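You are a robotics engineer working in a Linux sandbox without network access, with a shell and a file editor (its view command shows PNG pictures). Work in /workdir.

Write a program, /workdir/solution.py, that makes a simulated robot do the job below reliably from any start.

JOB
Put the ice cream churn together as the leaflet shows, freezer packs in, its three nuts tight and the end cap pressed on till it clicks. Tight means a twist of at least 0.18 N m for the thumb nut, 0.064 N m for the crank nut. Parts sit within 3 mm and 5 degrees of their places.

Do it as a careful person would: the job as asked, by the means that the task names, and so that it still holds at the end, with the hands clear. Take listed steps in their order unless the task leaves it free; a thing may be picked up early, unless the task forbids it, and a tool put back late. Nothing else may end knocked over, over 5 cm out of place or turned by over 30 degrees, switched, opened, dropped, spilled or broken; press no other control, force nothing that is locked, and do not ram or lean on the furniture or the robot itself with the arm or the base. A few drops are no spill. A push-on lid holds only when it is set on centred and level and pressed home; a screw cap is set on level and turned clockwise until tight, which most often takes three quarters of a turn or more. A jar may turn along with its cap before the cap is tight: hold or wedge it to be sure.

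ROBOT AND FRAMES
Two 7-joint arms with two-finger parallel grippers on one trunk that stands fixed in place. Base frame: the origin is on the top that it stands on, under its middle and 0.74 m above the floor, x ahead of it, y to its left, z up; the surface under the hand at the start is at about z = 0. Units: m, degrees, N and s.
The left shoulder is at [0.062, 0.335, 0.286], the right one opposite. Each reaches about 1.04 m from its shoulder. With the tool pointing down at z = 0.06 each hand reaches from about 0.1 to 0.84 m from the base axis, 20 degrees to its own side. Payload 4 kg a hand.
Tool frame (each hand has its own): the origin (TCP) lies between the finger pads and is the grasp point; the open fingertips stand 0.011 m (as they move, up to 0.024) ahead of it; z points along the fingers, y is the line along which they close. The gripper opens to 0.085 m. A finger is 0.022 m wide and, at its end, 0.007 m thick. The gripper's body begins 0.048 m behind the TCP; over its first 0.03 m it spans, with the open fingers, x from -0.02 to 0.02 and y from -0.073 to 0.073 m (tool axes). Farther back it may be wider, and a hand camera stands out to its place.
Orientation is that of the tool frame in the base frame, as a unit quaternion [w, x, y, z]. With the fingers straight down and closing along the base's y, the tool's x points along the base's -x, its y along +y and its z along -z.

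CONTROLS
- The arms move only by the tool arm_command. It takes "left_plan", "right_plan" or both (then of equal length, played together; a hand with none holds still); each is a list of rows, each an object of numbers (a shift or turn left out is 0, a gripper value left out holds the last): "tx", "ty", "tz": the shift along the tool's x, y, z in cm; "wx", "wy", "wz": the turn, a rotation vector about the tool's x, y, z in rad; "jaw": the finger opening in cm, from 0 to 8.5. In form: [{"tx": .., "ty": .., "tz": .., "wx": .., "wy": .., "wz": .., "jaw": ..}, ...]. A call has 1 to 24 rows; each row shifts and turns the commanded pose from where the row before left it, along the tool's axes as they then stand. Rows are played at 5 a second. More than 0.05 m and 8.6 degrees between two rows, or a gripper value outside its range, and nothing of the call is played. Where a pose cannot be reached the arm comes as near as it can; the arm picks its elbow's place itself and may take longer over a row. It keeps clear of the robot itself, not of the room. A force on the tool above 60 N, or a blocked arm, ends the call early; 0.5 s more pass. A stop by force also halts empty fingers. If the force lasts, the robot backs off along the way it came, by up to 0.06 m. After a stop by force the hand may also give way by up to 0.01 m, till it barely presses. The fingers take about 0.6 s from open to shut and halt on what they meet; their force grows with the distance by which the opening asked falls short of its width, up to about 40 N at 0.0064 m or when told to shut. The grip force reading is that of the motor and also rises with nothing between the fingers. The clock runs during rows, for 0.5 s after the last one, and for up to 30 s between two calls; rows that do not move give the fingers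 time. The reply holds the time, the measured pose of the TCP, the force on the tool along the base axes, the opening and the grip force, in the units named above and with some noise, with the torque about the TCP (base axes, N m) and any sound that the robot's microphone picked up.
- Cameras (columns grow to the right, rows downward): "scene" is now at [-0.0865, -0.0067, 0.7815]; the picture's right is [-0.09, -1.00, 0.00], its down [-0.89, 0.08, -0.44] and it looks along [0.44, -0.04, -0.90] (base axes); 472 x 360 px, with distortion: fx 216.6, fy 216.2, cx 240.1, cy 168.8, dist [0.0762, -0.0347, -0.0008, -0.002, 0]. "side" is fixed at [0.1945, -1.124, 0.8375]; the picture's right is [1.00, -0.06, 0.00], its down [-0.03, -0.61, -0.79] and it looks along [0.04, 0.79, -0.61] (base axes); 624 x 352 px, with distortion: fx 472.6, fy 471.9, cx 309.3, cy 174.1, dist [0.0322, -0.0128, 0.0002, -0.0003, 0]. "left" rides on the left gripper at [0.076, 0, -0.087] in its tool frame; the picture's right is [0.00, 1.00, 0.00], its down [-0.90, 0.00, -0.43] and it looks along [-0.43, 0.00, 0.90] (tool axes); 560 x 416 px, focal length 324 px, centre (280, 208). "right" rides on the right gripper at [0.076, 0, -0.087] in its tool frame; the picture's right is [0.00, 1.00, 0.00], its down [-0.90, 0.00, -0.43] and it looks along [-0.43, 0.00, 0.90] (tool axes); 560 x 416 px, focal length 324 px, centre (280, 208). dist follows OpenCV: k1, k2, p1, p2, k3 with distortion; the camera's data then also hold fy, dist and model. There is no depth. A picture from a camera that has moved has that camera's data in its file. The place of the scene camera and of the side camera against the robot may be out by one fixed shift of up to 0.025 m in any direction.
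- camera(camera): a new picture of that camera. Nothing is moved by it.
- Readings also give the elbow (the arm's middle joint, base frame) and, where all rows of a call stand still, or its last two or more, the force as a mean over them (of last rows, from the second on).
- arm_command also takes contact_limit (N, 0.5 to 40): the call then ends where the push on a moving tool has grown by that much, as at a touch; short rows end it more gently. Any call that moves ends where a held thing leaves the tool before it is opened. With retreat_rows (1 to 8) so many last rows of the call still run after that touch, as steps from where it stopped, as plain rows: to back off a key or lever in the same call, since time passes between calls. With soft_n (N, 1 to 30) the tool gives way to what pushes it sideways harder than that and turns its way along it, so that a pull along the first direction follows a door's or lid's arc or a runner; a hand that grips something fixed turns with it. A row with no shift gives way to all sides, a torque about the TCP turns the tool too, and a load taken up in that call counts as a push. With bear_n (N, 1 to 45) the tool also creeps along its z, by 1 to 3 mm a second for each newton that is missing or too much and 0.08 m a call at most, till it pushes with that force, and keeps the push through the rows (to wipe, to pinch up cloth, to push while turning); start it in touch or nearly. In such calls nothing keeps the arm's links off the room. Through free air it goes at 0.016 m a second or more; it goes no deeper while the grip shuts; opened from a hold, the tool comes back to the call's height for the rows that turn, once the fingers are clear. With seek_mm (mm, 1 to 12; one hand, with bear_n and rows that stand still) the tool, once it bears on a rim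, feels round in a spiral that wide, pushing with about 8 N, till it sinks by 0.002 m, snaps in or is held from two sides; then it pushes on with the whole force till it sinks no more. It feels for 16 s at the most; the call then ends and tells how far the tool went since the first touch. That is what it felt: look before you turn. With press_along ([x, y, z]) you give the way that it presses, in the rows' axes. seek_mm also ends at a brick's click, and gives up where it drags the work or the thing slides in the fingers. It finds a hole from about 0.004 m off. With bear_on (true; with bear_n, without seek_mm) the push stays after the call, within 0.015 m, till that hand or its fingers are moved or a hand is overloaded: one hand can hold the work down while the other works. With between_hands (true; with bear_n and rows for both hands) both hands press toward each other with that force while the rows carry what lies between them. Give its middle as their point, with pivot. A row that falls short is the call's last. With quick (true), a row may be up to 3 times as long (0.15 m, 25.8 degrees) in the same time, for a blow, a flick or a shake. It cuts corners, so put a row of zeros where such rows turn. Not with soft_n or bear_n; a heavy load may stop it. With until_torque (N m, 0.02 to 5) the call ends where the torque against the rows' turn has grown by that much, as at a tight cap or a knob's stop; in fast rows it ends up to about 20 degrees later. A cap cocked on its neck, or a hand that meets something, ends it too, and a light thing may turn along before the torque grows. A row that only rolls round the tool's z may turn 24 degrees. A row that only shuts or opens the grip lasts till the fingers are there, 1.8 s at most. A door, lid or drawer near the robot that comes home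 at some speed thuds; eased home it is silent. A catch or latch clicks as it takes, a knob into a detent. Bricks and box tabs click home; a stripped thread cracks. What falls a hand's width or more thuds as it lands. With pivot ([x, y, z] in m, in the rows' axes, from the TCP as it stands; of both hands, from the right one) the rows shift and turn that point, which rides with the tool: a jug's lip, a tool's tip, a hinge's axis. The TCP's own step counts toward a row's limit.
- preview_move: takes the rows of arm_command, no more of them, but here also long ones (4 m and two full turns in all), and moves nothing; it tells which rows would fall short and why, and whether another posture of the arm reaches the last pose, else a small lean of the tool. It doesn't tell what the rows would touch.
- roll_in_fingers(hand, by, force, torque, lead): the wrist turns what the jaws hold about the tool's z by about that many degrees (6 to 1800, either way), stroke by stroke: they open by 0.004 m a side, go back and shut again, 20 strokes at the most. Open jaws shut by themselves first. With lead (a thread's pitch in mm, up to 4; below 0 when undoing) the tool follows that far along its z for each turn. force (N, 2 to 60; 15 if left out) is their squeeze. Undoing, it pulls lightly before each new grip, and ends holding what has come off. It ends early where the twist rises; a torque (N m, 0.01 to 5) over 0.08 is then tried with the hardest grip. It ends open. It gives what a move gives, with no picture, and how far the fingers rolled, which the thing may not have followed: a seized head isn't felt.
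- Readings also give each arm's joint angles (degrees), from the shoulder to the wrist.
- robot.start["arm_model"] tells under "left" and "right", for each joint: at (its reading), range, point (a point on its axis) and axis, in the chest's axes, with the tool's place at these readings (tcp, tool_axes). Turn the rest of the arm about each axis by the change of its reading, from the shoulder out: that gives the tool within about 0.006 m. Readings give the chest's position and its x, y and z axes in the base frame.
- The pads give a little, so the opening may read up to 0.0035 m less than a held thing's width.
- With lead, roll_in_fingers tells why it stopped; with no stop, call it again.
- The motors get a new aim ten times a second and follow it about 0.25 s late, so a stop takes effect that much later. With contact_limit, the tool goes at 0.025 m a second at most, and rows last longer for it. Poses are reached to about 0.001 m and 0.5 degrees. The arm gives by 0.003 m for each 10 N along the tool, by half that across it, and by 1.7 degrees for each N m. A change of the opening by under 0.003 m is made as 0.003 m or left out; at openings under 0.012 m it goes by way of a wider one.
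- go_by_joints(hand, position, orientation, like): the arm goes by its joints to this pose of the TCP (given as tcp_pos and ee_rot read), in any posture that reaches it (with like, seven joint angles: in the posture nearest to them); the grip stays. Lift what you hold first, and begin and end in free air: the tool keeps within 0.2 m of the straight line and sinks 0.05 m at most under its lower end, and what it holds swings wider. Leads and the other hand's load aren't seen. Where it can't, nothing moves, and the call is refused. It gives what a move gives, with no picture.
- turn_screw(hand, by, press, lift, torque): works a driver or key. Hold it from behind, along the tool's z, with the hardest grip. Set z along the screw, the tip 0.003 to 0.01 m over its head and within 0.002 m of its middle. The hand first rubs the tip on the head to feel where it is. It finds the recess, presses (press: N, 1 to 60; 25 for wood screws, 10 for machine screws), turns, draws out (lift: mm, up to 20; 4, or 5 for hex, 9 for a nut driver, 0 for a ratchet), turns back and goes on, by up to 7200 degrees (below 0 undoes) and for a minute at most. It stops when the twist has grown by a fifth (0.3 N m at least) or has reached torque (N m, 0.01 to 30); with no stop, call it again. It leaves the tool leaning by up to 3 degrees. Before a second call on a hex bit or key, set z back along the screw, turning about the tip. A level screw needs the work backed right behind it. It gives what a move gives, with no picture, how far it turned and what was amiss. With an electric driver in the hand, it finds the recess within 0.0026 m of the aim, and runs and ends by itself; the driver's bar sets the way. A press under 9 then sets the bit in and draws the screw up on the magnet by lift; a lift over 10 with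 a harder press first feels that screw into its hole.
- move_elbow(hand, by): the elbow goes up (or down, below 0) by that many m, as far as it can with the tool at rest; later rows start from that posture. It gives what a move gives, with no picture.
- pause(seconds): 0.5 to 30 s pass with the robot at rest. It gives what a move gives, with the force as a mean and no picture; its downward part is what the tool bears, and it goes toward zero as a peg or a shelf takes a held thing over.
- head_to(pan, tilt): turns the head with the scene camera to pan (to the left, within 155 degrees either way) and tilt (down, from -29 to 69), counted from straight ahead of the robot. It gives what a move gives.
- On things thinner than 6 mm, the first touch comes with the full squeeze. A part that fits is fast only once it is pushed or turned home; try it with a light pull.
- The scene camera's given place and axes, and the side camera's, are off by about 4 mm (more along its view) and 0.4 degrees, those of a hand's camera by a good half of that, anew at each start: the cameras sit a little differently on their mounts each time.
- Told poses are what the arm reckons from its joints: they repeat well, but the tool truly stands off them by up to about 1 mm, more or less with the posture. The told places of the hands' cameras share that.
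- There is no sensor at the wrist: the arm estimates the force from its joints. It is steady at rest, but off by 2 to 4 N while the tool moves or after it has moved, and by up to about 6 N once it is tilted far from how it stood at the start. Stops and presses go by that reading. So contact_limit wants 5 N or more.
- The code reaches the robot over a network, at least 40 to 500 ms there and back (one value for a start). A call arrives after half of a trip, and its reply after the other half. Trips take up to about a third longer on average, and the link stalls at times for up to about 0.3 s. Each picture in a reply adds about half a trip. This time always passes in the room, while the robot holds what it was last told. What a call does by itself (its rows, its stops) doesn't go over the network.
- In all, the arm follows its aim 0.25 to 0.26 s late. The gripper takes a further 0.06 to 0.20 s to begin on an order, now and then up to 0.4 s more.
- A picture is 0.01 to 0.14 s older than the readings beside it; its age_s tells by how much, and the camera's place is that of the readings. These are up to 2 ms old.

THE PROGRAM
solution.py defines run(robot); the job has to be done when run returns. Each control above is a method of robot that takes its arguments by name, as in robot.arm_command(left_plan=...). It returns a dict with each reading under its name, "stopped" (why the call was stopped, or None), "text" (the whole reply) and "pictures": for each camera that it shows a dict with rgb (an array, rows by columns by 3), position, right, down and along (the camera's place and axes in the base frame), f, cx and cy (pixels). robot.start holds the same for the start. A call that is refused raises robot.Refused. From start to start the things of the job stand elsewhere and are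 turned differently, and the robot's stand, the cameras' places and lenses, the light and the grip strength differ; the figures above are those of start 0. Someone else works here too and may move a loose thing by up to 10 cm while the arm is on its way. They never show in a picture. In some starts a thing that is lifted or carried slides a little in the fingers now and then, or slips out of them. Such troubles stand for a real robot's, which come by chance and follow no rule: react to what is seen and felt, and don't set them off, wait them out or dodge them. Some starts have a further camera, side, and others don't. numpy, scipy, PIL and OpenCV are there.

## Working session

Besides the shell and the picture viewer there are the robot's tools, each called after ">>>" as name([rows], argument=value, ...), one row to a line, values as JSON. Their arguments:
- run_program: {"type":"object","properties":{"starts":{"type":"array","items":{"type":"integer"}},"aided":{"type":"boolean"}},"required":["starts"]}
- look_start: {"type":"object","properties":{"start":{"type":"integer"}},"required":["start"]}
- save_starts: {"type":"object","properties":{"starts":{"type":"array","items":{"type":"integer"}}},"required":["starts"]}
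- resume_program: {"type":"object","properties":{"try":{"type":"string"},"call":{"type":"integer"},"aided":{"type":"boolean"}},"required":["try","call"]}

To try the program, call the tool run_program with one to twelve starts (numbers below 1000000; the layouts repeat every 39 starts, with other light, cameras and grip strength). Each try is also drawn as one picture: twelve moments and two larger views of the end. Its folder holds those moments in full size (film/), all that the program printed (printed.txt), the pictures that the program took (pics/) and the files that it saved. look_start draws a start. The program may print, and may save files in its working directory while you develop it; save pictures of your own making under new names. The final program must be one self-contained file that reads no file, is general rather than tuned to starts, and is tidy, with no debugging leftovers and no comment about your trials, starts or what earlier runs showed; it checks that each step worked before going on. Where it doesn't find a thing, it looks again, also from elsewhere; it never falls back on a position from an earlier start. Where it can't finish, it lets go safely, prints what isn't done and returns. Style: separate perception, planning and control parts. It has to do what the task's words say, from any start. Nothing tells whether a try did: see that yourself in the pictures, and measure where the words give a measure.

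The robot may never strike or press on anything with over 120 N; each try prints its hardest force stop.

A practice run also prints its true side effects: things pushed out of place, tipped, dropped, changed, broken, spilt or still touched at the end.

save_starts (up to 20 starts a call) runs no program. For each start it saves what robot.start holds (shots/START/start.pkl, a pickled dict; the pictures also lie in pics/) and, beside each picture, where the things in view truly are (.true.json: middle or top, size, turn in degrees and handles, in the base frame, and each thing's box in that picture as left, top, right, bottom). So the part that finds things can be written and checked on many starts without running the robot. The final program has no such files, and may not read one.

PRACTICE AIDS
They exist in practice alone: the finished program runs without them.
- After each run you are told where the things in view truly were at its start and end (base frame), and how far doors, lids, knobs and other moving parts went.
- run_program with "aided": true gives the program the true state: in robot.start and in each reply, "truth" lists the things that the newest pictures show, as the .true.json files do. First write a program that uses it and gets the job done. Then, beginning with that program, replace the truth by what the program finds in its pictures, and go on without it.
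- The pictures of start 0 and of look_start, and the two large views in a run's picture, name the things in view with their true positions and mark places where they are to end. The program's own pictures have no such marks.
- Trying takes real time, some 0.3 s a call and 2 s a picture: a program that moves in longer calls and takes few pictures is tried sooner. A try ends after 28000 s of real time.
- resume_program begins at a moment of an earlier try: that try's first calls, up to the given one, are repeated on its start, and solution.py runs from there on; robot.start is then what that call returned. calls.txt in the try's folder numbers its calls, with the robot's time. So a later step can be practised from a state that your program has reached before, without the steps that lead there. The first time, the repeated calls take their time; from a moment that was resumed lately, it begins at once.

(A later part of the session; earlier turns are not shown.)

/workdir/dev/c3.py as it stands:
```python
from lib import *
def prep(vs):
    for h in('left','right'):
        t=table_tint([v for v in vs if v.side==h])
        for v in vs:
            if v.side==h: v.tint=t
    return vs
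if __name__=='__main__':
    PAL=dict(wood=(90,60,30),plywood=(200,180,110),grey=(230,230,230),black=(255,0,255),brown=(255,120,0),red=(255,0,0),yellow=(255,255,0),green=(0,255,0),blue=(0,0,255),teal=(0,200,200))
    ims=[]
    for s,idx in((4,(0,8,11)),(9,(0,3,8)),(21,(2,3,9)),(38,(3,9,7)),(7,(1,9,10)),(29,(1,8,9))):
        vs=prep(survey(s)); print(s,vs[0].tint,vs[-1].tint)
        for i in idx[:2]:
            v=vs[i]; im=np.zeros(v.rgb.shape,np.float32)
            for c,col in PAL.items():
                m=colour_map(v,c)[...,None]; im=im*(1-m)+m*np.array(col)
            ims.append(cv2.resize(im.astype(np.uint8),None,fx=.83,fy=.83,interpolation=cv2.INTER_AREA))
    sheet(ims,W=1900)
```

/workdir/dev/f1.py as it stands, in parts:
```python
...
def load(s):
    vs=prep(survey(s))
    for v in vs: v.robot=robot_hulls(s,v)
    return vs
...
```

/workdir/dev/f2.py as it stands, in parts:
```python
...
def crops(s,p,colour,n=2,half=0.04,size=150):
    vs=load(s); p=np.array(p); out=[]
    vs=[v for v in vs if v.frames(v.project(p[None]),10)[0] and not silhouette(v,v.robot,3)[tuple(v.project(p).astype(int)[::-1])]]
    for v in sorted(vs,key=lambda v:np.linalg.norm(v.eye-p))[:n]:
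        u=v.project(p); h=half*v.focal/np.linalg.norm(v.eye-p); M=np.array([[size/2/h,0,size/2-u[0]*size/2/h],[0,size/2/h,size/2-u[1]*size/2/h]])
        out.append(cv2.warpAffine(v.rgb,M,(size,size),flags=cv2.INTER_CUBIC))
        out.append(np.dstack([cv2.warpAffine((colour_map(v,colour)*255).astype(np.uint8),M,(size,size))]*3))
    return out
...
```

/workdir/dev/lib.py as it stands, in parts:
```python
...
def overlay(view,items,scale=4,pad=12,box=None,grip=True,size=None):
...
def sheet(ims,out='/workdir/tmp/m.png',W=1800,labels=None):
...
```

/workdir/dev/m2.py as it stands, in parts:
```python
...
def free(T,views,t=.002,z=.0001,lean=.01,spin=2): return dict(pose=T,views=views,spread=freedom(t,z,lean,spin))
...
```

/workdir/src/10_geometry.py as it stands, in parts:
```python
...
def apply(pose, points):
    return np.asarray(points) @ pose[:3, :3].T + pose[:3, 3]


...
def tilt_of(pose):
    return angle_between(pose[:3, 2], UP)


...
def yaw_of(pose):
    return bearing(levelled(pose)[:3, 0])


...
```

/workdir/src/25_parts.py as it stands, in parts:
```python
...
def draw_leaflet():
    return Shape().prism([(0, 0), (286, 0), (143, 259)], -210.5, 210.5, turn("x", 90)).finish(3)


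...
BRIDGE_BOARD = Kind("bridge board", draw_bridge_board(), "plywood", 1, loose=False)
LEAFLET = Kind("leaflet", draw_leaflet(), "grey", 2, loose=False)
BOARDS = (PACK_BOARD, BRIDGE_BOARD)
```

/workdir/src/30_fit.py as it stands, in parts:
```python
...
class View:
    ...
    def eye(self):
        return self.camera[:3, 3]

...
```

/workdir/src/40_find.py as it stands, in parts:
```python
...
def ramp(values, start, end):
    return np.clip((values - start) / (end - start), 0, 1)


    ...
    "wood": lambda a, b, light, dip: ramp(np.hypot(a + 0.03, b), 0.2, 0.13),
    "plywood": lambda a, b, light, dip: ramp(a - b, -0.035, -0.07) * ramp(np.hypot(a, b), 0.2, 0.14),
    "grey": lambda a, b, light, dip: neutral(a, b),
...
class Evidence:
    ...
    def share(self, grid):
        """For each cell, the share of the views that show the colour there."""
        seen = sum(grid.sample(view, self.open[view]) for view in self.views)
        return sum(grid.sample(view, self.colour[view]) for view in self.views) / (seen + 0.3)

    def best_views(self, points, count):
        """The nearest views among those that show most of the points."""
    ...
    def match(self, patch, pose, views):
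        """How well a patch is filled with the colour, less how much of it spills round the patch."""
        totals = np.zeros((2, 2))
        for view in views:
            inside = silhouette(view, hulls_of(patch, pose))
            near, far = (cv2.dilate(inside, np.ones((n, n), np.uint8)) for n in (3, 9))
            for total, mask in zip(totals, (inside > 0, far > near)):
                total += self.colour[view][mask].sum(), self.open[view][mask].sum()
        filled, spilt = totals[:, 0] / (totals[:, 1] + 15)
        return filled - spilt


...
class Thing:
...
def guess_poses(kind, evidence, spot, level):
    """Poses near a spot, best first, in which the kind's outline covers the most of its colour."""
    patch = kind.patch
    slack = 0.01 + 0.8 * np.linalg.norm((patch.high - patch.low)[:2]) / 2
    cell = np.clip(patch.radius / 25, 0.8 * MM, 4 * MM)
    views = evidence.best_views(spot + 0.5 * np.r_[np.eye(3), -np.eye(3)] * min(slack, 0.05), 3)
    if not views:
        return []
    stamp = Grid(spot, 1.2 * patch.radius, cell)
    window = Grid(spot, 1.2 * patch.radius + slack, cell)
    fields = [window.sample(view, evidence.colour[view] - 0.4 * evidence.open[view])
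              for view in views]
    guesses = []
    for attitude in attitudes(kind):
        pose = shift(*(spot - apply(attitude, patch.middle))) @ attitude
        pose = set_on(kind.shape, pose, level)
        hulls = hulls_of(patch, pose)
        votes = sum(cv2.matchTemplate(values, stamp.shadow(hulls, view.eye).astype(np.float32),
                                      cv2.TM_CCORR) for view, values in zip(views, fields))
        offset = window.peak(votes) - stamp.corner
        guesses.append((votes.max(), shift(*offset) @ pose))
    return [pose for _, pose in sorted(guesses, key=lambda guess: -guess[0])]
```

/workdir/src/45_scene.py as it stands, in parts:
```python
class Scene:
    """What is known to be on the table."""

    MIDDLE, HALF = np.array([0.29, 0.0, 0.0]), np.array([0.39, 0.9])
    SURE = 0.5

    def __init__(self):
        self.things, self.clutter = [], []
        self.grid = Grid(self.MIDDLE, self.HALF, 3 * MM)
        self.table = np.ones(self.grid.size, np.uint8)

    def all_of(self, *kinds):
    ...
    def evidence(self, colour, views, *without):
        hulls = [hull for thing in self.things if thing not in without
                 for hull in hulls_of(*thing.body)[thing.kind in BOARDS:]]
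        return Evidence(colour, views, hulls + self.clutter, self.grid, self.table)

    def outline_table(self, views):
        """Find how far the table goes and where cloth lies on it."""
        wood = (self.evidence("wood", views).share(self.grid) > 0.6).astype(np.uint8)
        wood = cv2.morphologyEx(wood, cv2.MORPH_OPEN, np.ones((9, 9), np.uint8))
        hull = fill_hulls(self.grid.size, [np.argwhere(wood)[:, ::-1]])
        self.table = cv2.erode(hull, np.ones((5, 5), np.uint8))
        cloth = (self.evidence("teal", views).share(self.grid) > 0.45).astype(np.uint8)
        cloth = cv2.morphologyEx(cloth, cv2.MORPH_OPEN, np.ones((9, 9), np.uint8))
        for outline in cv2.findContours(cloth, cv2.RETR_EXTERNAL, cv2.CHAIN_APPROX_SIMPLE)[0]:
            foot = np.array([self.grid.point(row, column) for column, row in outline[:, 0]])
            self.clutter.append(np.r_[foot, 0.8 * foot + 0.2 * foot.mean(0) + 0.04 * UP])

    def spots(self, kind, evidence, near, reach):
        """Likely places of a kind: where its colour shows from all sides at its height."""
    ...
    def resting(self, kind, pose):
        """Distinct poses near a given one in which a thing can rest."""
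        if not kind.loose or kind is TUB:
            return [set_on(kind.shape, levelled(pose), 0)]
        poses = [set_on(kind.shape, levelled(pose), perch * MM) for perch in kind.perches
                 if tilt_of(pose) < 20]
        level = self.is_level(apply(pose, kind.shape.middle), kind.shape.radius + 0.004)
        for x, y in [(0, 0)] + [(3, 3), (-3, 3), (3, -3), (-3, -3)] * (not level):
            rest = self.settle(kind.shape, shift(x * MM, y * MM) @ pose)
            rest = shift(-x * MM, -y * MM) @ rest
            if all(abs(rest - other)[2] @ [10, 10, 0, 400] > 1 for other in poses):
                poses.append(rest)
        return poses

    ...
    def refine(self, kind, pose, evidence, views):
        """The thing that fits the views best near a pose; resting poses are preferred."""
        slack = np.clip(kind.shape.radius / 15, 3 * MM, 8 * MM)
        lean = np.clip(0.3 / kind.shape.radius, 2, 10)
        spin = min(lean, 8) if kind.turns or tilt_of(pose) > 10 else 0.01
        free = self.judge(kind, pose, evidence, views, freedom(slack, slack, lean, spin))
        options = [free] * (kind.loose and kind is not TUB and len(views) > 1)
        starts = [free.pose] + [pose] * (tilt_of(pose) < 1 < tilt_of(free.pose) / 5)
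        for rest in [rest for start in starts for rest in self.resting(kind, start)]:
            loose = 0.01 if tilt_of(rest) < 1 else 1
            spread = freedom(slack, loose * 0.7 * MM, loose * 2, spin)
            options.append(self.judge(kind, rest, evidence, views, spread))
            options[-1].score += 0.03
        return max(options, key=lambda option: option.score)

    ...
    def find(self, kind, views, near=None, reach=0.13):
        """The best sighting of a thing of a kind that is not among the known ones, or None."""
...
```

```bash
cd /workdir; python - <<'E'
import re
p='src/45_scene.py'; s=open(p).read()
s=s.replace("""        starts = [free.pose] + [pose] * (tilt_of(pose) < 1 < tilt_of(free.pose) / 5)
""","""        starts = [free.pose, pose] if tilt_of(pose) < 1 and tilt_of(free.pose) > 5 else [free.pose]
""")
s=s.replace("* (not level):","* (not level):")
open(p,'w').write(s)
E
cd /workdir/dev; export OMP_NUM_THREADS=1 OPENBLAS_NUM_THREADS=1; (python f1.py 0 1 4 5 7 9 12 > ../tmp/a.txt 2>&1 & python f1.py 16 19 21 24 29 30 38 > ../tmp/b.txt 2>&1; wait); cat ../tmp/a.txt ../tmp/b.txt
```

```text
0 paddle [ 0.317 -0.389  0.022] tilt 0 yaw 68 BAD e[-32.7 -83.4   0. ] tilt0 ye24 [0.33, 0.31, 0.31, 0.31, 0.3, 0.29] 0.6s
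0 21s .80 .58 .72 .76 .93 .76 .75 .75 .68 .83 .77 .74 .89 .79 .77 .33 .83 .79 .81 .88 .64 .77
1 21s .71 .82 .60 .74 .89 .67 .64 .64 .63 .89 .78 .69 .84 .82 .74 .79 .79 .76 .77 .86 .59 .74
4 19s .75 .80 .69 .74 .93 .75 .68 .68 .68 .90 .75 .74 .90 .89 .72 .80 .78 .76 .75 .86 .64 .64
5 20s .79 .80 .69 .75 .86 .76 .67 .65 .64 .90 .77 .67 .85 .83 .83 .85 .81 .77 .82 .86 .63 .73
7 20s .81 .84 .67 .75 .90 .74 .71 .70 .71 .92 .79 .75 .86 .86 .75 .83 .81 .80 .78 .86 .73 .76
9 crank grip [ 0.339 -0.462  0.031] tilt 0 yaw 0 ok e[-0.1  0.8 -0.5] tilt0 ye0 [0.54] 0.3s
9 19s .77 .61 .68 .77 .93 .77 .71 .67 .66 .87 .77 .74 .89 .89 .76 .75 .80 .77 .82 .82 .54 .71
12 21s .79 .84 .63 .76 .93 .73 .71 .69 .68 .91 .76 .75 .92 .88 .82 .83 .81 .78 .84 .86 .69 .74
16 24s .73 .82 .59 .76 .86 .70 .70 .66 .66 .91 .78 .69 .87 .83 .75 .84 .81 .80 .79 .87 .60 .68
19 20s .81 .83 .62 .75 .83 .76 .72 .70 .73 .90 .81 .73 .86 .86 .79 .83 .81 .79 .82 .88 .70 .75
21 21s .73 .83 .66 .75 .82 .70 .71 .68 .67 .90 .76 .71 .84 .82 .77 .80 .78 .77 .80 .86 .73 .75
24 pack board [0.322 0.531 0.016] tilt 0 yaw 4  [0.5, 0.49, 0.47, 0.43] 1.4s
24 20s .77 .78 .50 .76 .85 .70 .64 .63 .61 .86 .79 .68 .79 .76 .79 .80 .78 .78 .81 .85 .64 .79
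29 crank [-0.046 -0.049  0.032] tilt 0 yaw -177 BAD e[-556.7  453.6   22. ] tilt90 ye0 [0.53, 0.51, 0.5, 0.5, 0.5, 0.44] 1.6s
29 20s .78 .85 .63 .77 .94 .70 .68 .68 .63 .92 .79 .78 .90 .89 .77 .79 .79 .78 .53 .84 .70 .71
30 leaflet NONE
30 paddle [ 0.305 -0.399  0.022] tilt 0 yaw 24 BAD e[-68.  -96.2   0. ] tilt0 ye3 [0.31, 0.3, 0.26, 0.25, 0.25, 0.13] 0.5s
30 bushing [0.534 0.17  0.014] tilt 89 yaw -180 BAD e[296.8 614.9  -3.1] tilt0 ye0 [0.57, 0.51, 0.45, 0.4, 0.4, 0.37] 0.6s
30 22s .79 .69 .74 .97 .77 .71 .68 .67 .93 .76 .77 .92 .91 .74 .80 .79 .31 .71 .57 .69 .75
38 22s .77 .57 .66 .77 .82 .70 .67 .67 .61 .90 .78 .67 .84 .83 .75 .85 .77 .81 .83 .85 .74 .77
```

```bash
cd /workdir/dev; export OMP_NUM_THREADS=1 OPENBLAS_NUM_THREADS=1; (python f1.py 0 -v > ../tmp/a.txt 2>&1 & python f1.py 30 29 -v > ../tmp/b.txt 2>&1; wait); grep -h -E "paddle|leaflet|bushing|crank " ../tmp/a.txt ../tmp/b.txt; cat f2.py t3.py; python - <<'E'
import pickle
A=pickle.load(open('/workdir/tmp/allt.pkl','rb'))
for s in(0,30,29):
    for x in A[s]:
        if x['name'] in('paddle','crank','bushing'): print(s,x['name'],x['centre'],x['tilt'],x['yaw'])
E
```

```text
0 leaflet [0.731 0.072 0.129] tilt 0 yaw 90  [0.58, 0.48] 0.7s
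0 crank nut [ 0.266 -0.465  0.014] tilt 24 yaw 2  [0.77, 0.77, 0.77, 0.67, 0.63, 0.63] 1.1s
0 paddle [ 0.317 -0.389  0.022] tilt 0 yaw 68 BAD e[-32.7 -83.4   0. ] tilt0 ye24 [0.33, 0.31, 0.31, 0.31, 0.3, 0.29] 0.6s
0 paddle [ 0.251 -0.302  0.022] tilt 0 yaw 44 ok e[1.  1.8 0. ] tilt0 ye-0 [0.83, 0.72] 0.3s
0 paddle [ 0.351 -0.305  0.022] tilt 0 yaw 44 ok e[0.9 1.2 0. ] tilt0 ye-0 [0.79, 0.7, 0.29] 0.4s
0 crank [ 0.327 -0.392  0.04 ] tilt 0 yaw -2 ok e[-0.2  1.4  0. ] tilt0 ye-1 [0.81, 0.81, 0.81, 0.58, 0.57, 0.57] 1.8s
0 bushing [ 0.234 -0.377  0.017] tilt 0 yaw 21 ok e[1.4 0.7 0. ] tilt0 ye0 [0.88, 0.88, 0.88, 0.88, 0.88, 0.66] 0.6s
0 crank grip [ 0.437 -0.423  0.031] tilt 0 yaw -0 ok e[ 1.8  1.7 -0.5] tilt0 ye0 [0.64, 0.37, 0.37] 0.4s
30 leaflet NONE
30 crank nut [ 0.192 -0.452  0.019] tilt 0 yaw 59  [0.74, 0.73, 0.73, 0.65, 0.6, 0.59] 1.0s
30 paddle [ 0.186 -0.328  0.021] tilt 12 yaw 58 ok e[ 0.8 -0.3  0.5] tilt13 ye-0 [0.8, 0.79, 0.65] 0.8s
30 paddle [ 0.481 -0.364  0.022] tilt 0 yaw 13 ok e[ 0.5 -0.   0. ] tilt0 ye0 [0.79, 0.65] 0.4s
30 paddle [ 0.305 -0.399  0.022] tilt 0 yaw 24 BAD e[-68.  -96.2   0. ] tilt0 ye3 [0.31, 0.3, 0.26, 0.25, 0.25, 0.13] 0.5s
30 crank [ 0.318 -0.398  0.04 ] tilt 0 yaw 1 ok e[-0.6 -0.6  0. ] tilt0 ye1 [0.71, 0.71, 0.71, 0.71, 0.59, 0.59] 1.9s
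30 bushing [0.534 0.17  0.014] tilt 89 yaw -180 BAD e[296.8 614.9  -3.1] tilt0 ye0 [0.57, 0.51, 0.45, 0.4, 0.4, 0.37] 0.6s
30 crank grip [ 0.531 -0.443  0.012] tilt 91 yaw 83 ok e[1.  0.3 0.5] tilt95 ye0 [0.69, 0.69] 0.3s
29 leaflet [ 0.668 -0.029  0.13 ] tilt 0 yaw 0  [0.85, 0.85, 0.65, 0.61] 0.9s
29 crank nut [ 0.225 -0.34   0.018] tilt 7 yaw 100  [0.77, 0.76, 0.76, 0.75, 0.61, 0.6] 0.4s
29 paddle [ 0.44  -0.309  0.022] tilt 0 yaw 45 ok e[-0.   0.8  0. ] tilt0 ye0 [0.79, 0.79, 0.67, 0.65] 0.5s
29 paddle [ 0.327 -0.443  0.022] tilt 0 yaw -4 ok e[0.2 0.8 0. ] tilt0 ye0 [0.79, 0.78, 0.69, 0.67] 0.5s
29 paddle [ 0.34  -0.309  0.022] tilt 0 yaw 45 ok e[0.2 0.7 0. ] tilt0 ye0 [0.78, 0.69] 0.3s
29 crank [-0.046 -0.049  0.032] tilt 0 yaw -177 BAD e[-556.7  453.6   22. ] tilt90 ye0 [0.53, 0.51, 0.5, 0.5, 0.5, 0.44] 1.7s
29 bushing [ 0.192 -0.204  0.017] tilt 0 yaw 79 ok e[-0.1  0.7  0. ] tilt0 ye0 [0.84, 0.84, 0.84, 0.84, 0.83, 0.72] 1.3s
29 crank grip [ 0.177 -0.459  0.023] tilt 0 yaw 0 ok e[ 0.1  0.7 -0.5] tilt0 ye0 [0.7] 0.3s
from f1 import *
def crops(s,p,colour,n=2,half=0.04,size=150):
    vs=load(s); p=np.array(p); out=[]
    vs=[v for v in vs if v.frames(v.project(p[None]),10)[0] and not silhouette(v,v.robot,3)[tuple(v.project(p).astype(int)[::-1])]]
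    for v in sorted(vs,key=lambda v:np.linalg.norm(v.eye-p))[:n]:
        u=v.project(p); h=half*v.focal/np.linalg.norm(v.eye-p); M=np.array([[size/2/h,0,size/2-u[0]*size/2/h],[0,size/2/h,size/2-u[1]*size/2/h]])
        out.append(cv2.warpAffine(v.rgb,M,(size,size),flags=cv2.INTER_CUBIC))
        out.append(np.dstack([cv2.warpAffine((colour_map(v,colour)*255).astype(np.uint8),M,(size,size))]*3))
    return out
if __name__=='__main__':
    ims=[];L=[]
    for s,p,c in((7,(.341,-.348,.011),'brown'),(19,(.499,-.096,.011),'brown'),(21,(.197,-.478,.023),'brown'),(29,(.177,-.46,.023),'brown'),(30,(.53,-.443,.011),'brown'),(38,(.531,-.471,.011),'brown'),(24,(.658,.52,.014),'pale'),(9,(.698,-.302,.013),'pale'),(29,(.511,-.503,.01),'pale'),(1,(.312,-.326,.02),'pale'),(24,(.173,-.144,.012),'pale'),(38,(.404,-.474,.012),'pale')):
        o=crops(s,p,c,3); o+=[np.zeros_like(o[0])]*(6-len(o)); ims+=o; L+=[s]*6
    sheet(ims,W=1830,labels=L)
from lib import *
def silh(view,bodies):
    m=np.zeros(view.rgb.shape[:2],np.uint8)
    for sh,pose in bodies:
        for h in sh.hulls: cv2.fillConvexPoly(m,cv2.convexHull(view.project(apply(pose,h)).round().astype(np.int32)),1)
    return m
def mosaic(vs,res=0.0015,z=0.008,y0=-0.6,y1=0.8):
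    xs=np.arange(0.66,-0.08,-res); ys=np.arange(y1,y0,-res)
    P=np.stack(np.broadcast_arrays(xs[:,None],ys[None],z),-1)
    best=np.full(P.shape[:2],9.); out=np.zeros(P.shape,np.uint8)
    for v in vs:
        u=v.project(P).astype(np.float32); m=cv2.dilate(silh(v,gripper_bodies(v)),np.ones((9,9)))
        ok=cv2.remap(1-m,u,None,cv2.INTER_NEAREST)>0
        d=np.linalg.norm(P[...,:2]-v.eye[:2],axis=-1); sel=ok&(d<best); best[sel]=d[sel]
        out[sel]=cv2.remap(v.rgb,u,None,cv2.INTER_LINEAR)[sel]
    return out
if __name__=='__main__':
    S=[int(a) for a in sys.argv[1:]]
    sheet([mosaic(survey(s)) for s in S],W=1900,labels=S)
0 paddle [0.25, -0.304, 0.022] 0 -46.0
0 paddle [0.35, -0.306, 0.022] 0 -46.0
0 paddle [0.479, -0.32, 0.022] 0 144.0
0 bushing [0.233, -0.378, 0.017] 0 -91.0
0 crank [0.327, -0.393, 0.04] 0 -1.0
30 paddle [0.185, -0.328, 0.021] 13 58.0
30 paddle [0.373, -0.303, 0.022] 0 111.0
30 paddle [0.481, -0.364, 0.022] 0 103.0
30 bushing [0.237, -0.445, 0.017] 0 -84.0
30 crank [0.319, -0.397, 0.04] 0 0.0
29 paddle [0.327, -0.444, 0.022] 0 -4.0
29 paddle [0.34, -0.31, 0.022] 0 -45.0
29 paddle [0.44, -0.31, 0.022] 0 -45.0
29 bushing [0.192, -0.205, 0.017] 0 -77.0
29 crank [0.511, -0.503, 0.01] 90 37.0
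```

```bash
cd /workdir/dev; export OMP_NUM_THREADS=1; cat > g1.py <<'E'
from f1 import *
ims=[];L=[]
for s in (0,30,9,38):
    vs=load(s); F=dict((n,p) for n,p in pickle.load(open(f'/workdir/tmp/found{s}.pkl','rb')))
    for i in (1,2,4,8,10):
        v=vs[i]
        im=overlay(v,[(LEAFLET.shape,F['leaflet'])],scale=0.65,box=np.array([0,0,560,416])) if 'leaflet' in F else cv2.resize(v.rgb,None,fx=.65,fy=.65)
        ims.append(im); L.append(f'{s} {i}')
sheet(ims,W=1850,labels=L)
for s in sorted(SURV):
    F=dict((n,p) for n,p in pickle.load(open(f'/workdir/tmp/found{s}.pkl','rb')))
    if 'leaflet' in F: print(s,F['leaflet'][:3,3].round(3),round(yaw_of(F['leaflet'])),F['pack board'][:3,3].round(3),F['bridge board'][:3,3].round(3),F['tub'][:3,3].round(3))
E
python g1.py
```

```text
0 [ 0.731 -0.071 -0.   ] 90 [ 0.342  0.24  -0.   ] [ 0.351 -0.32  -0.   ] [ 0.269 -0.033  0.   ]
1 [0.514 0.119 0.   ] 1 [ 0.339  0.39  -0.   ] [ 0.34  -0.174 -0.   ] [0.278 0.103 0.   ]
4 [0.509 0.061 0.   ] 3 [ 0.328  0.226 -0.   ] [ 0.336 -0.344  0.   ] [ 0.288 -0.047 -0.   ]
5 [0.517 0.156 0.   ] 0 [ 0.34   0.442 -0.   ] [ 0.341 -0.125 -0.   ] [ 0.281  0.159 -0.   ]
7 [0.52  0.112 0.   ] 1 [ 0.339  0.389 -0.   ] [ 0.338 -0.177  0.   ] [0.287 0.11  0.   ]
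9 [ 0.524 -0.004 -0.   ] 0 [ 0.339  0.24  -0.   ] [ 0.34  -0.324  0.   ] [ 0.247 -0.052  0.   ]
12 [ 0.807  0.158 -0.   ] 180 [ 0.35   0.445 -0.   ] [ 0.341 -0.125  0.   ] [ 0.294  0.153 -0.   ]
16 [0.522 0.259 0.   ] 1 [ 0.34   0.541 -0.   ] [ 0.34  -0.025 -0.   ] [ 0.275  0.255 -0.   ]
19 [ 0.804  0.259 -0.   ] 180 [ 0.345  0.543 -0.   ] [ 0.314  0.003 -0.   ] [0.313 0.272 0.   ]
21 [ 0.514 -0.048  0.   ] 2 [ 0.341  0.24  -0.   ] [ 0.339 -0.324  0.   ] [ 0.3   -0.034 -0.   ]
24 [0.518 0.262 0.   ] 1 [ 0.322  0.531 -0.   ] [ 0.339 -0.027  0.   ] [ 0.338  0.256 -0.   ]
29 [ 0.525 -0.031  0.   ] 0 [ 0.345  0.249 -0.   ] [ 0.34  -0.324 -0.   ] [ 0.253 -0.059 -0.   ]
38 [ 0.519 -0.008  0.   ] 0 [ 0.335  0.239 -0.   ] [ 0.339 -0.326 -0.   ] [ 0.271 -0.043 -0.   ]
```

View /workdir/tmp/m.png

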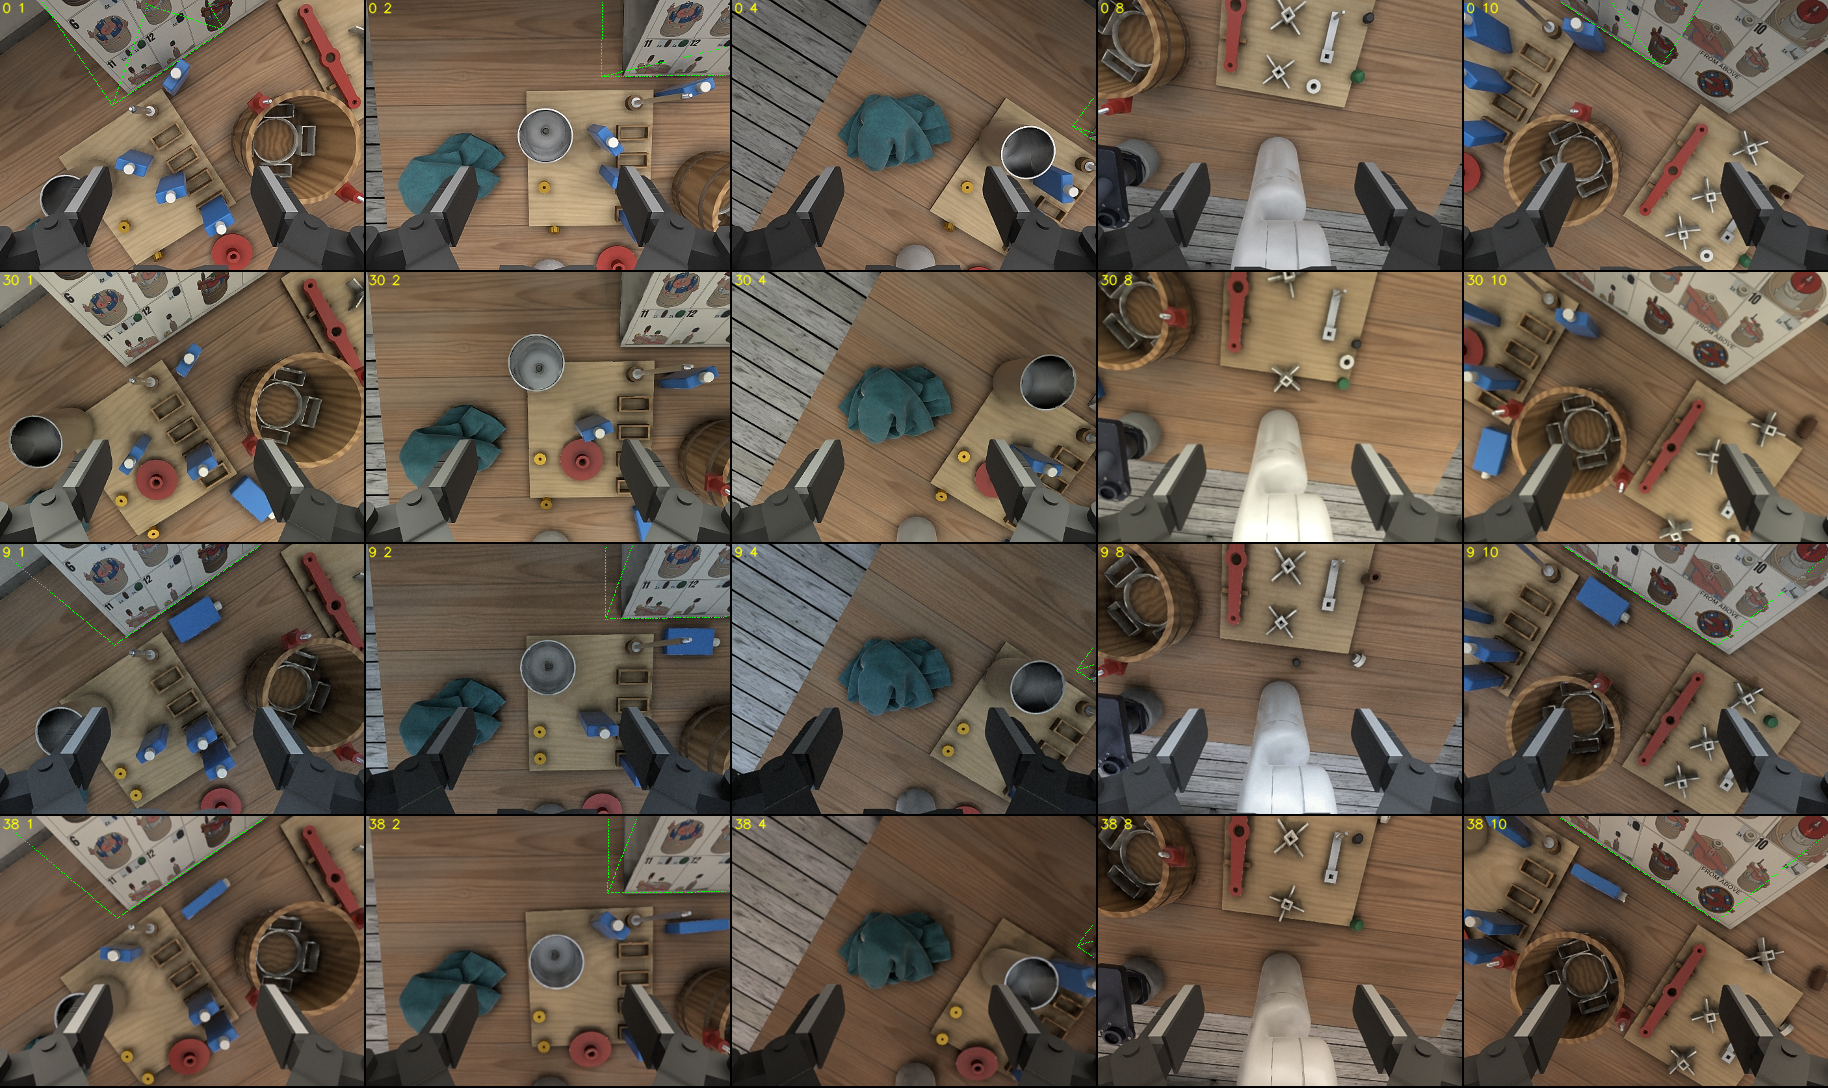

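```bash
cd /workdir; python - <<'E'
p='src/40_find.py'; s=open(p).read()
s=s.replace('''    "plywood":''','''    "print": lambda a, b, light, dip: ramp(np.hypot(a + 0.03, b), 0.13, 0.2),
    "plywood":''')
open(p,'w').write(s)
p='src/25_parts.py'; s=open(p).read()
s=s.replace('draw_leaflet(), "grey"','draw_leaflet(), "print"')
open(p,'w').write(s)
p='src/45_scene.py'; s=open(p).read()
s=s.replace("np.array([0.29, 0.0, 0.0]), np.array([0.39, 0.9])","np.array([0.34, 0.0, 0.0]), np.array([0.34, 0.9])")
open(p,'w').write(s)
E
cd dev; export OMP_NUM_THREADS=1 OPENBLAS_NUM_THREADS=1; (python f1.py 0 9 38 -v > ../tmp/a.txt 2>&1 & python f1.py 30 29 24 -v > ../tmp/b.txt 2>&1; wait); grep -h -E "leaflet|BAD|crank \[|board|s \." ../tmp/a.txt ../tmp/b.txt
```

```text
0 leaflet [ 0.663 -0.039  0.13 ] tilt 0 yaw -0  [0.8, 0.79, 0.56] 1.0s
0 pack board [0.342 0.24  0.016] tilt 0 yaw 0  [0.72, 0.61, 0.55, 0.49] 1.7s
0 bridge board [ 0.351 -0.32   0.009] tilt 0 yaw -1  [0.76, 0.74, 0.73, 0.73] 1.3s
0 crank [ 0.327 -0.392  0.04 ] tilt 0 yaw -2 ok e[-0.2  1.4  0. ] tilt0 ye-1 [0.84, 0.84, 0.84, 0.84, 0.84, 0.84] 1.9s
0 22s .80 .80 .72 .76 .93 .76 .75 .75 .68 .83 .78 .74 .89 .79 .78 .83 .84 .79 .84 .88 .65 .77
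9 leaflet [ 0.668 -0.036  0.13 ] tilt 0 yaw 0  [0.87, 0.57, 0.39, 0.38] 0.9s
9 pack board [0.339 0.24  0.016] tilt 0 yaw 0  [0.68, 0.59, 0.54, 0.47] 1.5s
9 bridge board [ 0.34  -0.324  0.009] tilt 0 yaw 0  [0.77, 0.74, 0.71, 0.7] 1.3s
9 crank [ 0.318 -0.396  0.04 ] tilt 0 yaw 0 ok e[-1.2  0.8  0. ] tilt0 ye0 [0.82, 0.82, 0.82, 0.82, 0.82, 0.82] 2.2s
9 20s .77 .87 .68 .77 .93 .77 .71 .67 .67 .87 .77 .74 .90 .89 .76 .80 .77 .75 .82 .82 .54 .71
38 leaflet [ 0.662 -0.04   0.13 ] tilt 0 yaw 0  [0.82, 0.56] 0.7s
38 pack board [0.335 0.239 0.016] tilt 0 yaw 2  [0.66, 0.56, 0.55, 0.5] 1.5s
38 bridge board [ 0.339 -0.326  0.009] tilt 0 yaw -0  [0.77, 0.74, 0.67, 0.67] 1.6s
38 crank [ 0.317 -0.399  0.04 ] tilt 0 yaw 0 ok e[-1.6 -1.7  0. ] tilt0 ye0 [0.83, 0.83, 0.83, 0.83, 0.83, 0.83] 2.1s
38 25s .77 .82 .66 .77 .82 .70 .67 .67 .63 .90 .78 .68 .85 .83 .76 .85 .81 .77 .83 .85 .75 .77
30 leaflet NONE
30 pack board [0.341 0.24  0.016] tilt 0 yaw 0  [0.69, 0.57, 0.51, 0.46] 1.6s
30 bridge board [ 0.34  -0.325  0.009] tilt 0 yaw 0  [0.73, 0.7, 0.68, 0.68] 1.4s
30 paddle [ 0.305 -0.399  0.022] tilt 0 yaw 24 BAD e[-68.2 -96.2   0. ] tilt0 ye3 [0.31, 0.3, 0.25, 0.24, 0.13, 0.13] 0.5s
30 crank [ 0.318 -0.398  0.04 ] tilt 0 yaw 1 ok e[-0.5 -0.5  0. ] tilt0 ye1 [0.72, 0.72, 0.71, 0.71, 0.71, 0.59] 1.9s
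30 bushing [0.534 0.17  0.014] tilt 90 yaw -171 BAD e[296.8 615.2  -3.2] tilt0 ye0 [0.57, 0.54, 0.48, 0.43, 0.42, 0.4] 0.5s
30 23s .79 .69 .73 .97 .76 .71 .68 .67 .93 .76 .77 .92 .91 .73 .80 .79 .31 .72 .57 .70 .75
29 leaflet [ 0.668 -0.03   0.13 ] tilt 0 yaw -179  [0.89, 0.88, 0.88, 0.64] 0.9s
29 pack board [0.345 0.249 0.016] tilt 0 yaw 2  [0.63, 0.56, 0.5, 0.47] 1.6s
29 bridge board [ 0.34  -0.324  0.009] tilt 0 yaw 0  [0.77, 0.77, 0.69, 0.68] 1.4s
29 crank [0.231 0.568 0.034] tilt 19 yaw 76 BAD e[-279.8 1071.1   24.4] tilt90 ye0 [0.45, 0.36, 0.35, 0.33, 0.31, 0.25] 2.2s
29 22s .80 .89 .63 .77 .94 .69 .68 .65 .65 .92 .79 .78 .89 .89 .77 .79 .79 .78 .45 .84 .70 .71
24 leaflet [0.661 0.263 0.13 ] tilt 0 yaw 1  [0.8, 0.8, 0.54, 0.46] 1.0s
24 pack board [0.322 0.531 0.016] tilt 0 yaw 4  [0.5, 0.49, 0.43, 0.39] 1.6s
24 bridge board [ 0.339 -0.027  0.009] tilt 0 yaw -0  [0.76, 0.73, 0.53, 0.52] 1.5s
24 crank [ 0.263 -0.136  0.04 ] tilt 0 yaw 98 ok e[-0.7 -1.7  0. ] tilt0 ye0 [0.82, 0.81, 0.81, 0.62, 0.62, 0.62] 2.5s
24 24s .75 .80 .50 .76 .85 .70 .64 .62 .61 .86 .79 .68 .79 .75 .79 .80 .78 .78 .82 .86 .64 .79
```

```bash
cd /workdir/dev; export OMP_NUM_THREADS=1; cat > g2.py <<'E'
from f1 import *
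from f2 import crops
s=30
vs=load(s); sc=Scene(); sc.outline_table(vs); print([ (c.min(0).round(2),c.max(0).round(2)) for c in sc.clutter])
t=sc.find(TUB,vs); sc.things.append(t)
ev=sc.evidence('print',vs); print(sc.spots(LEAFLET,ev,None,0))
a=(ev.share(sc.grid)*255).astype(np.uint8).T[::-1,::-1]; b=sc.table.T[::-1,::-1]*255
ims=[np.dstack([a,a,b])]
s=29
vs=load(s); sc=Scene(); sc.outline_table(vs)
K={k.name:k for k in (TUB,LEAFLET,PACK_BOARD,BRIDGE_BOARD,CAN,PACK,LID,BRIDGE,SHAFT,THUMB_NUT,CRANK_NUT,PADDLE,CRANK,BUSHING,GRIP,CAP)}
sc.things=[Thing(K[n],p) for n,p in pickle.load(open(f'/workdir/tmp/found{s}.pkl','rb'))][:-4]
ev=sc.evidence('pale',vs); print(sc.spots(CRANK,ev,None,0))
a=(ev.share(sc.grid)*255).astype(np.uint8).T[::-1,::-1]; b=sc.table.T[::-1,::-1]*255
ims.append(np.dstack([a,a,b]))
ims+=crops(29,(.511,-.503,.01),'pale',3,0.08,250)
sheet(ims,W=1600)
for sp in sc.spots(CRANK,ev,None,0):
    for p in guess_poses(CRANK,ev,sp,0)[:3]:
        views=ev.best_views(apply(p,CRANK.patch.surface[::20]),3)
        print(sp.round(3),apply(p,CRANK.shape.middle).round(3),round(tilt_of(p)),round(ev.match(CRANK.patch,p,views),2))
E
python g2.py
```

```text
[(array([0.21, 0.44, 0.  ]), array([0.4 , 0.66, 0.04]))]
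[array([ 0.547, -0.132,  0.135]), array([0.475, 0.348, 0.135])]
[array([ 0.472, -0.501,  0.03 ]), array([ 0.199, -0.21 ,  0.03 ]), array([ 0.523, -0.462,  0.015]), array([0.205, 0.54 , 0.015]), array([0.028, 0.048, 0.03 ]), array([ 0.028, -0.045,  0.045])]
[ 0.472 -0.501  0.03 ] [ 0.51  -0.505  0.011] 92 0.58
[ 0.472 -0.501  0.03 ] [ 0.51  -0.505  0.011] 92 0.57
[ 0.472 -0.501  0.03 ] [ 0.501 -0.492  0.034] 20 0.47
[ 0.199 -0.21   0.03 ] [ 0.221 -0.206  0.034] 20 0.31
[ 0.199 -0.21   0.03 ] [ 0.221 -0.217  0.034] 20 0.42
[ 0.199 -0.21   0.03 ] [ 0.221 -0.199  0.034] 20 0.32
[ 0.523 -0.462  0.015] [ 0.51  -0.505  0.011] 92 0.57
[ 0.523 -0.462  0.015] [ 0.512 -0.507  0.011] 92 0.57
[ 0.523 -0.462  0.015] [ 0.501 -0.493  0.034] 20 0.46
[0.205 0.54  0.015] [0.232 0.571 0.034] 20 0.62
[0.205 0.54  0.015] [0.245 0.565 0.011] 92 0.63
[0.205 0.54  0.015] [0.248 0.567 0.011] 92 0.62
[0.028 0.048 0.03 ] [-0.015  0.068  0.011] 92 0.63
[0.028 0.048 0.03 ] [-0.015  0.021  0.011] 92 0.56
[0.028 0.048 0.03 ] [0.026 0.01  0.034] 20 0.56
[ 0.028 -0.045  0.045] [0.028 0.002 0.034] 20 0.39
[ 0.028 -0.045  0.045] [ 0.01  -0.009  0.034] 20 0.58
[ 0.028 -0.045  0.045] [ 0.006 -0.056  0.034] 20 0.47
```

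View /workdir/tmp/m.png

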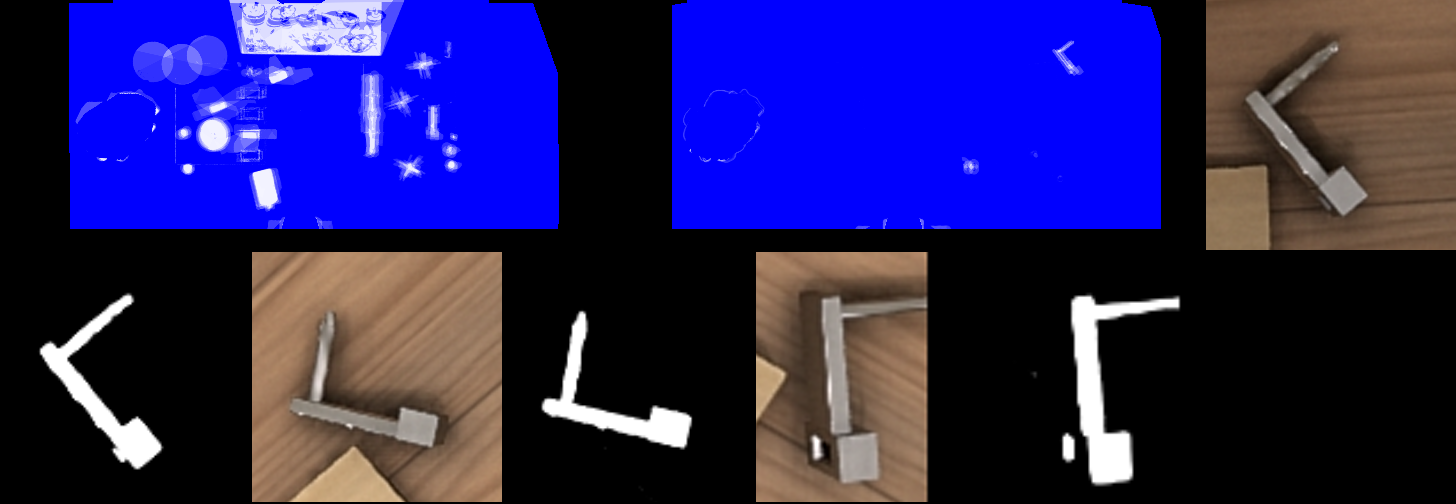

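```bash
cd /workdir; python - <<'E'
p='src/40_find.py'; s=open(p).read()
s=s.replace('''                total += self.colour[view][mask].sum(), self.open[view][mask].sum()
''','''                total += self.colour[view][mask].sum(), (0.3 + 0.7 * self.open[view][mask]).sum()
''')
open(p,'w').write(s)
p='src/20_shapes.py'; s=open(p).read()
s=s.replace("0.052)","0.06)")
open(p,'w').write(s)
p='src/45_scene.py'; s=open(p).read()
s=s.replace("""        cloth = cv2.morphologyEx(cloth, cv2.MORPH_OPEN, np.ones((9, 9), np.uint8))
""","""        cloth = cv2.dilate(cv2.erode(cloth, np.ones((9, 9), np.uint8)), np.ones((13, 13), np.uint8))
""")
open(p,'w').write(s)
E
cd dev; export OMP_NUM_THREADS=1; cat > g2.py <<'E'
from f1 import *
for s in (30,9):
  vs=load(s); sc=Scene(); sc.outline_table(vs)
  t=sc.find(TUB,vs); sc.things.append(t)
  ev=sc.evidence('print',vs)
  for sp in sc.spots(LEAFLET,ev,None,0):
    ps=guess_poses(LEAFLET,ev,sp,0)
    for k in range(2):
      for p in ps[:2]:
        views=ev.best_views(apply(p,LEAFLET.patch.surface[::20]),3)
        print(s,k,sp.round(3),apply(p,LEAFLET.shape.middle).round(3),round(yaw_of(p)),round(ev.match(LEAFLET.patch,p,views),2))
      if ps: ps=guess_poses(LEAFLET,ev,apply(ps[0],LEAFLET.shape.middle),0)
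E
python g2.py
```

```text
30 0 [ 0.547 -0.132  0.135] [ 0.631 -0.056  0.13 ] 0 0.5
30 0 [ 0.547 -0.132  0.135] [ 0.627 -0.052  0.13 ] 6 0.39
30 0 [0.475 0.348 0.135] [0.647 0.148 0.13 ] 132 0.36
30 0 [0.475 0.348 0.135] [0.639 0.16  0.13 ] 138 0.34
9 0 [0.535 0.081 0.135] [0.687 0.053 0.13 ] 90 0.27
9 0 [0.535 0.081 0.135] [0.691 0.065 0.13 ] 96 0.31
9 0 [ 0.556 -0.261  0.135] [ 0.636 -0.065  0.13 ] 0 0.35
9 0 [ 0.556 -0.261  0.135] [ 0.62  -0.105  0.13 ] 30 0.39
9 1 [ 0.556 -0.261  0.135] [ 0.664 -0.045  0.13 ] 0 0.65
9 1 [ 0.556 -0.261  0.135] [ 0.72  -0.101  0.13 ] 84 0.41
9 0 [0.394 0.393 0.135] [0.61  0.177 0.13 ] 138 0.23
9 0 [0.394 0.393 0.135] [0.61  0.177 0.13 ] 132 0.21
9 1 [0.394 0.393 0.135] [0.666 0.093 0.13 ] 126 0.43
9 1 [0.394 0.393 0.135] [0.67  0.089 0.13 ] 120 0.4
```

```bash
cd /workdir; python - <<'E'
p='src/40_find.py'; s=open(p).read()
s=s.replace('''    views = evidence.best_views(spot + 0.5 * np.r_[np.eye(3), -np.eye(3)] * min(slack, 0.05), 3)
''','''    views = evidence.best_views(spot + 0.5 * np.r_[np.eye(3), -np.eye(3)] * slack, 3)
''')
open(p,'w').write(s)
E
cd /workdir/dev; export OMP_NUM_THREADS=1 OPENBLAS_NUM_THREADS=1; (python f1.py 0 1 4 5 7 9 12 > ../tmp/a.txt 2>&1 & python f1.py 16 19 21 24 29 30 38 > ../tmp/b.txt 2>&1; wait); cat ../tmp/a.txt ../tmp/b.txt
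```

```text
0 22s .77 .78 .71 .74 .93 .74 .73 .68 .63 .83 .76 .74 .89 .79 .78 .83 .84 .79 .84 .88 .65 .77
1 freezer pack [0.339 0.301 0.063] tilt 0 yaw 91 ok e[-0.8  0.8 -0.2] tilt0 ye1 [0.53, 0.53, 0.52, 0.52, 0.51] 1.2s
1 freezer pack [0.279 0.301 0.063] tilt 0 yaw 91 ok e[-0.6  0.5 -0.2] tilt0 ye1 [0.51, 0.51, 0.5] 0.8s
1 20s .71 .82 .60 .73 .89 .67 .55 .53 .51 .89 .76 .69 .84 .82 .75 .79 .79 .76 .77 .87 .59 .74
4 freezer pack [0.27  0.136 0.063] tilt 0 yaw 90 ok e[-0.3 -1.  -0.2] tilt0 ye0 [0.52, 0.52, 0.51, 0.51, 0.27] 1.2s
4 20s .75 .78 .68 .74 .88 .75 .68 .57 .52 .89 .75 .74 .90 .89 .72 .80 .78 .75 .73 .86 .64 .63
5 freezer pack [0.339 0.351 0.063] tilt 0 yaw 91 ok e[-0.8  0.7 -0.2] tilt0 ye1 [0.51, 0.51] 0.5s
5 shaft [0.463 0.347 0.098] tilt 0 yaw -0 BAD e[ 0.9 -2.8 -3. ] tilt0 ye-0 [0.68, 0.39, 0.34, 0.09, 0.05, 0.01, 0.01] 1.6s
5 20s .78 .81 .68 .75 .86 .76 .66 .64 .51 .89 .75 .68 .85 .84 .83 .85 .81 .79 .83 .85 .63 .73
7 21s .81 .85 .67 .75 .90 .74 .70 .61 .56 .90 .77 .75 .86 .86 .75 .83 .80 .80 .78 .86 .72 .76
9 freezer pack [0.28  0.15  0.063] tilt 0 yaw 91 ok e[ 0.  -0.2 -0.2] tilt0 ye1 [0.53, 0.53, 0.53, 0.53] 0.9s
9 crank grip [ 0.339 -0.462  0.031] tilt 0 yaw 0 ok e[-0.1  0.8 -0.5] tilt0 ye0 [0.54] 0.3s
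9 18s .75 .85 .67 .76 .93 .77 .67 .59 .53 .87 .75 .74 .90 .89 .76 .79 .77 .75 .82 .82 .54 .71
12 freezer pack [0.292 0.352 0.063] tilt 0 yaw 92 ok e[ 0.1 -0.  -0.2] tilt0 ye0 [0.55, 0.55, 0.53, 0.53] 0.9s
12 20s .79 .85 .62 .76 .93 .73 .62 .58 .55 .91 .74 .76 .88 .88 .82 .82 .81 .78 .84 .86 .69 .74
16 freezer pack [0.34  0.45  0.063] tilt 0 yaw 90 ok e[-0.3  0.  -0.2] tilt0 ye-0 [0.52, 0.52, 0.52, 0.52, 0.51, 0.5] 1.6s
16 freezer pack [0.28  0.45  0.063] tilt 0 yaw 90 ok e[-0.3  0.2 -0.2] tilt0 ye0 [0.52, 0.51, 0.5, 0.5] 1.0s
16 23s .72 .82 .58 .75 .86 .67 .59 .52 .52 .91 .76 .69 .86 .84 .75 .84 .81 .80 .79 .87 .60 .69
19 freezer pack [0.346 0.452 0.063] tilt 0 yaw 90 ok e[-1.  -0.4 -0.2] tilt0 ye-1 [0.53, 0.53] 0.7s
19 19s .75 .84 .61 .75 .83 .75 .71 .61 .53 .88 .78 .73 .86 .85 .80 .83 .81 .79 .82 .88 .70 .74
21 22s .73 .83 .65 .75 .82 .70 .68 .67 .60 .90 .74 .71 .83 .82 .77 .79 .78 .77 .80 .86 .73 .75
24 pack board [0.322 0.531 0.016] tilt 0 yaw 4  [0.5, 0.49, 0.43, 0.38] 1.5s
24 freezer pack [0.385 0.446 0.063] tilt 0 yaw 93 ok e[ 0.5  0.2 -0.2] tilt0 ye-0 [0.52, 0.52, 0.49, 0.48] 0.9s
24 freezer pack [0.326 0.442 0.063] tilt 0 yaw 93 ok e[ 0.8 -1.3 -0.2] tilt0 ye0 [0.49, 0.49, 0.48, 0.47] 0.9s
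24 21s .73 .79 .50 .76 .85 .60 .59 .52 .49 .86 .77 .68 .79 .75 .79 .80 .78 .78 .82 .86 .64 .79
29 freezer pack [0.348 0.159 0.063] tilt 0 yaw 93 ok e[-0.9  1.  -0.2] tilt0 ye1 [0.53, 0.53, 0.53, 0.52, 0.51, 0.51] 1.6s
29 freezer pack [0.289 0.157 0.063] tilt 0 yaw 92 ok e[-0.4  0.5 -0.2] tilt0 ye0 [0.52, 0.52, 0.51, 0.51, 0.29] 1.2s
29 22s .80 .84 .62 .77 .90 .68 .58 .53 .52 .92 .77 .78 .89 .88 .77 .79 .78 .78 .71 .84 .70 .71
30 freezer pack [0.281 0.15  0.063] tilt 0 yaw 90 ok e[ 0.5 -0.3 -0.2] tilt0 ye0 [0.55, 0.55, 0.54, 0.54] 1.1s
30 22s .79 .83 .68 .73 .97 .76 .71 .67 .55 .93 .74 .73 .92 .91 .73 .80 .79 .73 .79 .83 .70 .75
38 freezer pack [0.279 0.147 0.063] tilt 0 yaw 92 ok e[-0.3  0.4 -0.2] tilt0 ye0 [0.5, 0.5, 0.49, 0.48] 0.9s
38 22s .77 .80 .65 .77 .82 .70 .67 .56 .50 .90 .76 .68 .85 .83 .76 .85 .81 .77 .83 .85 .75 .77
```

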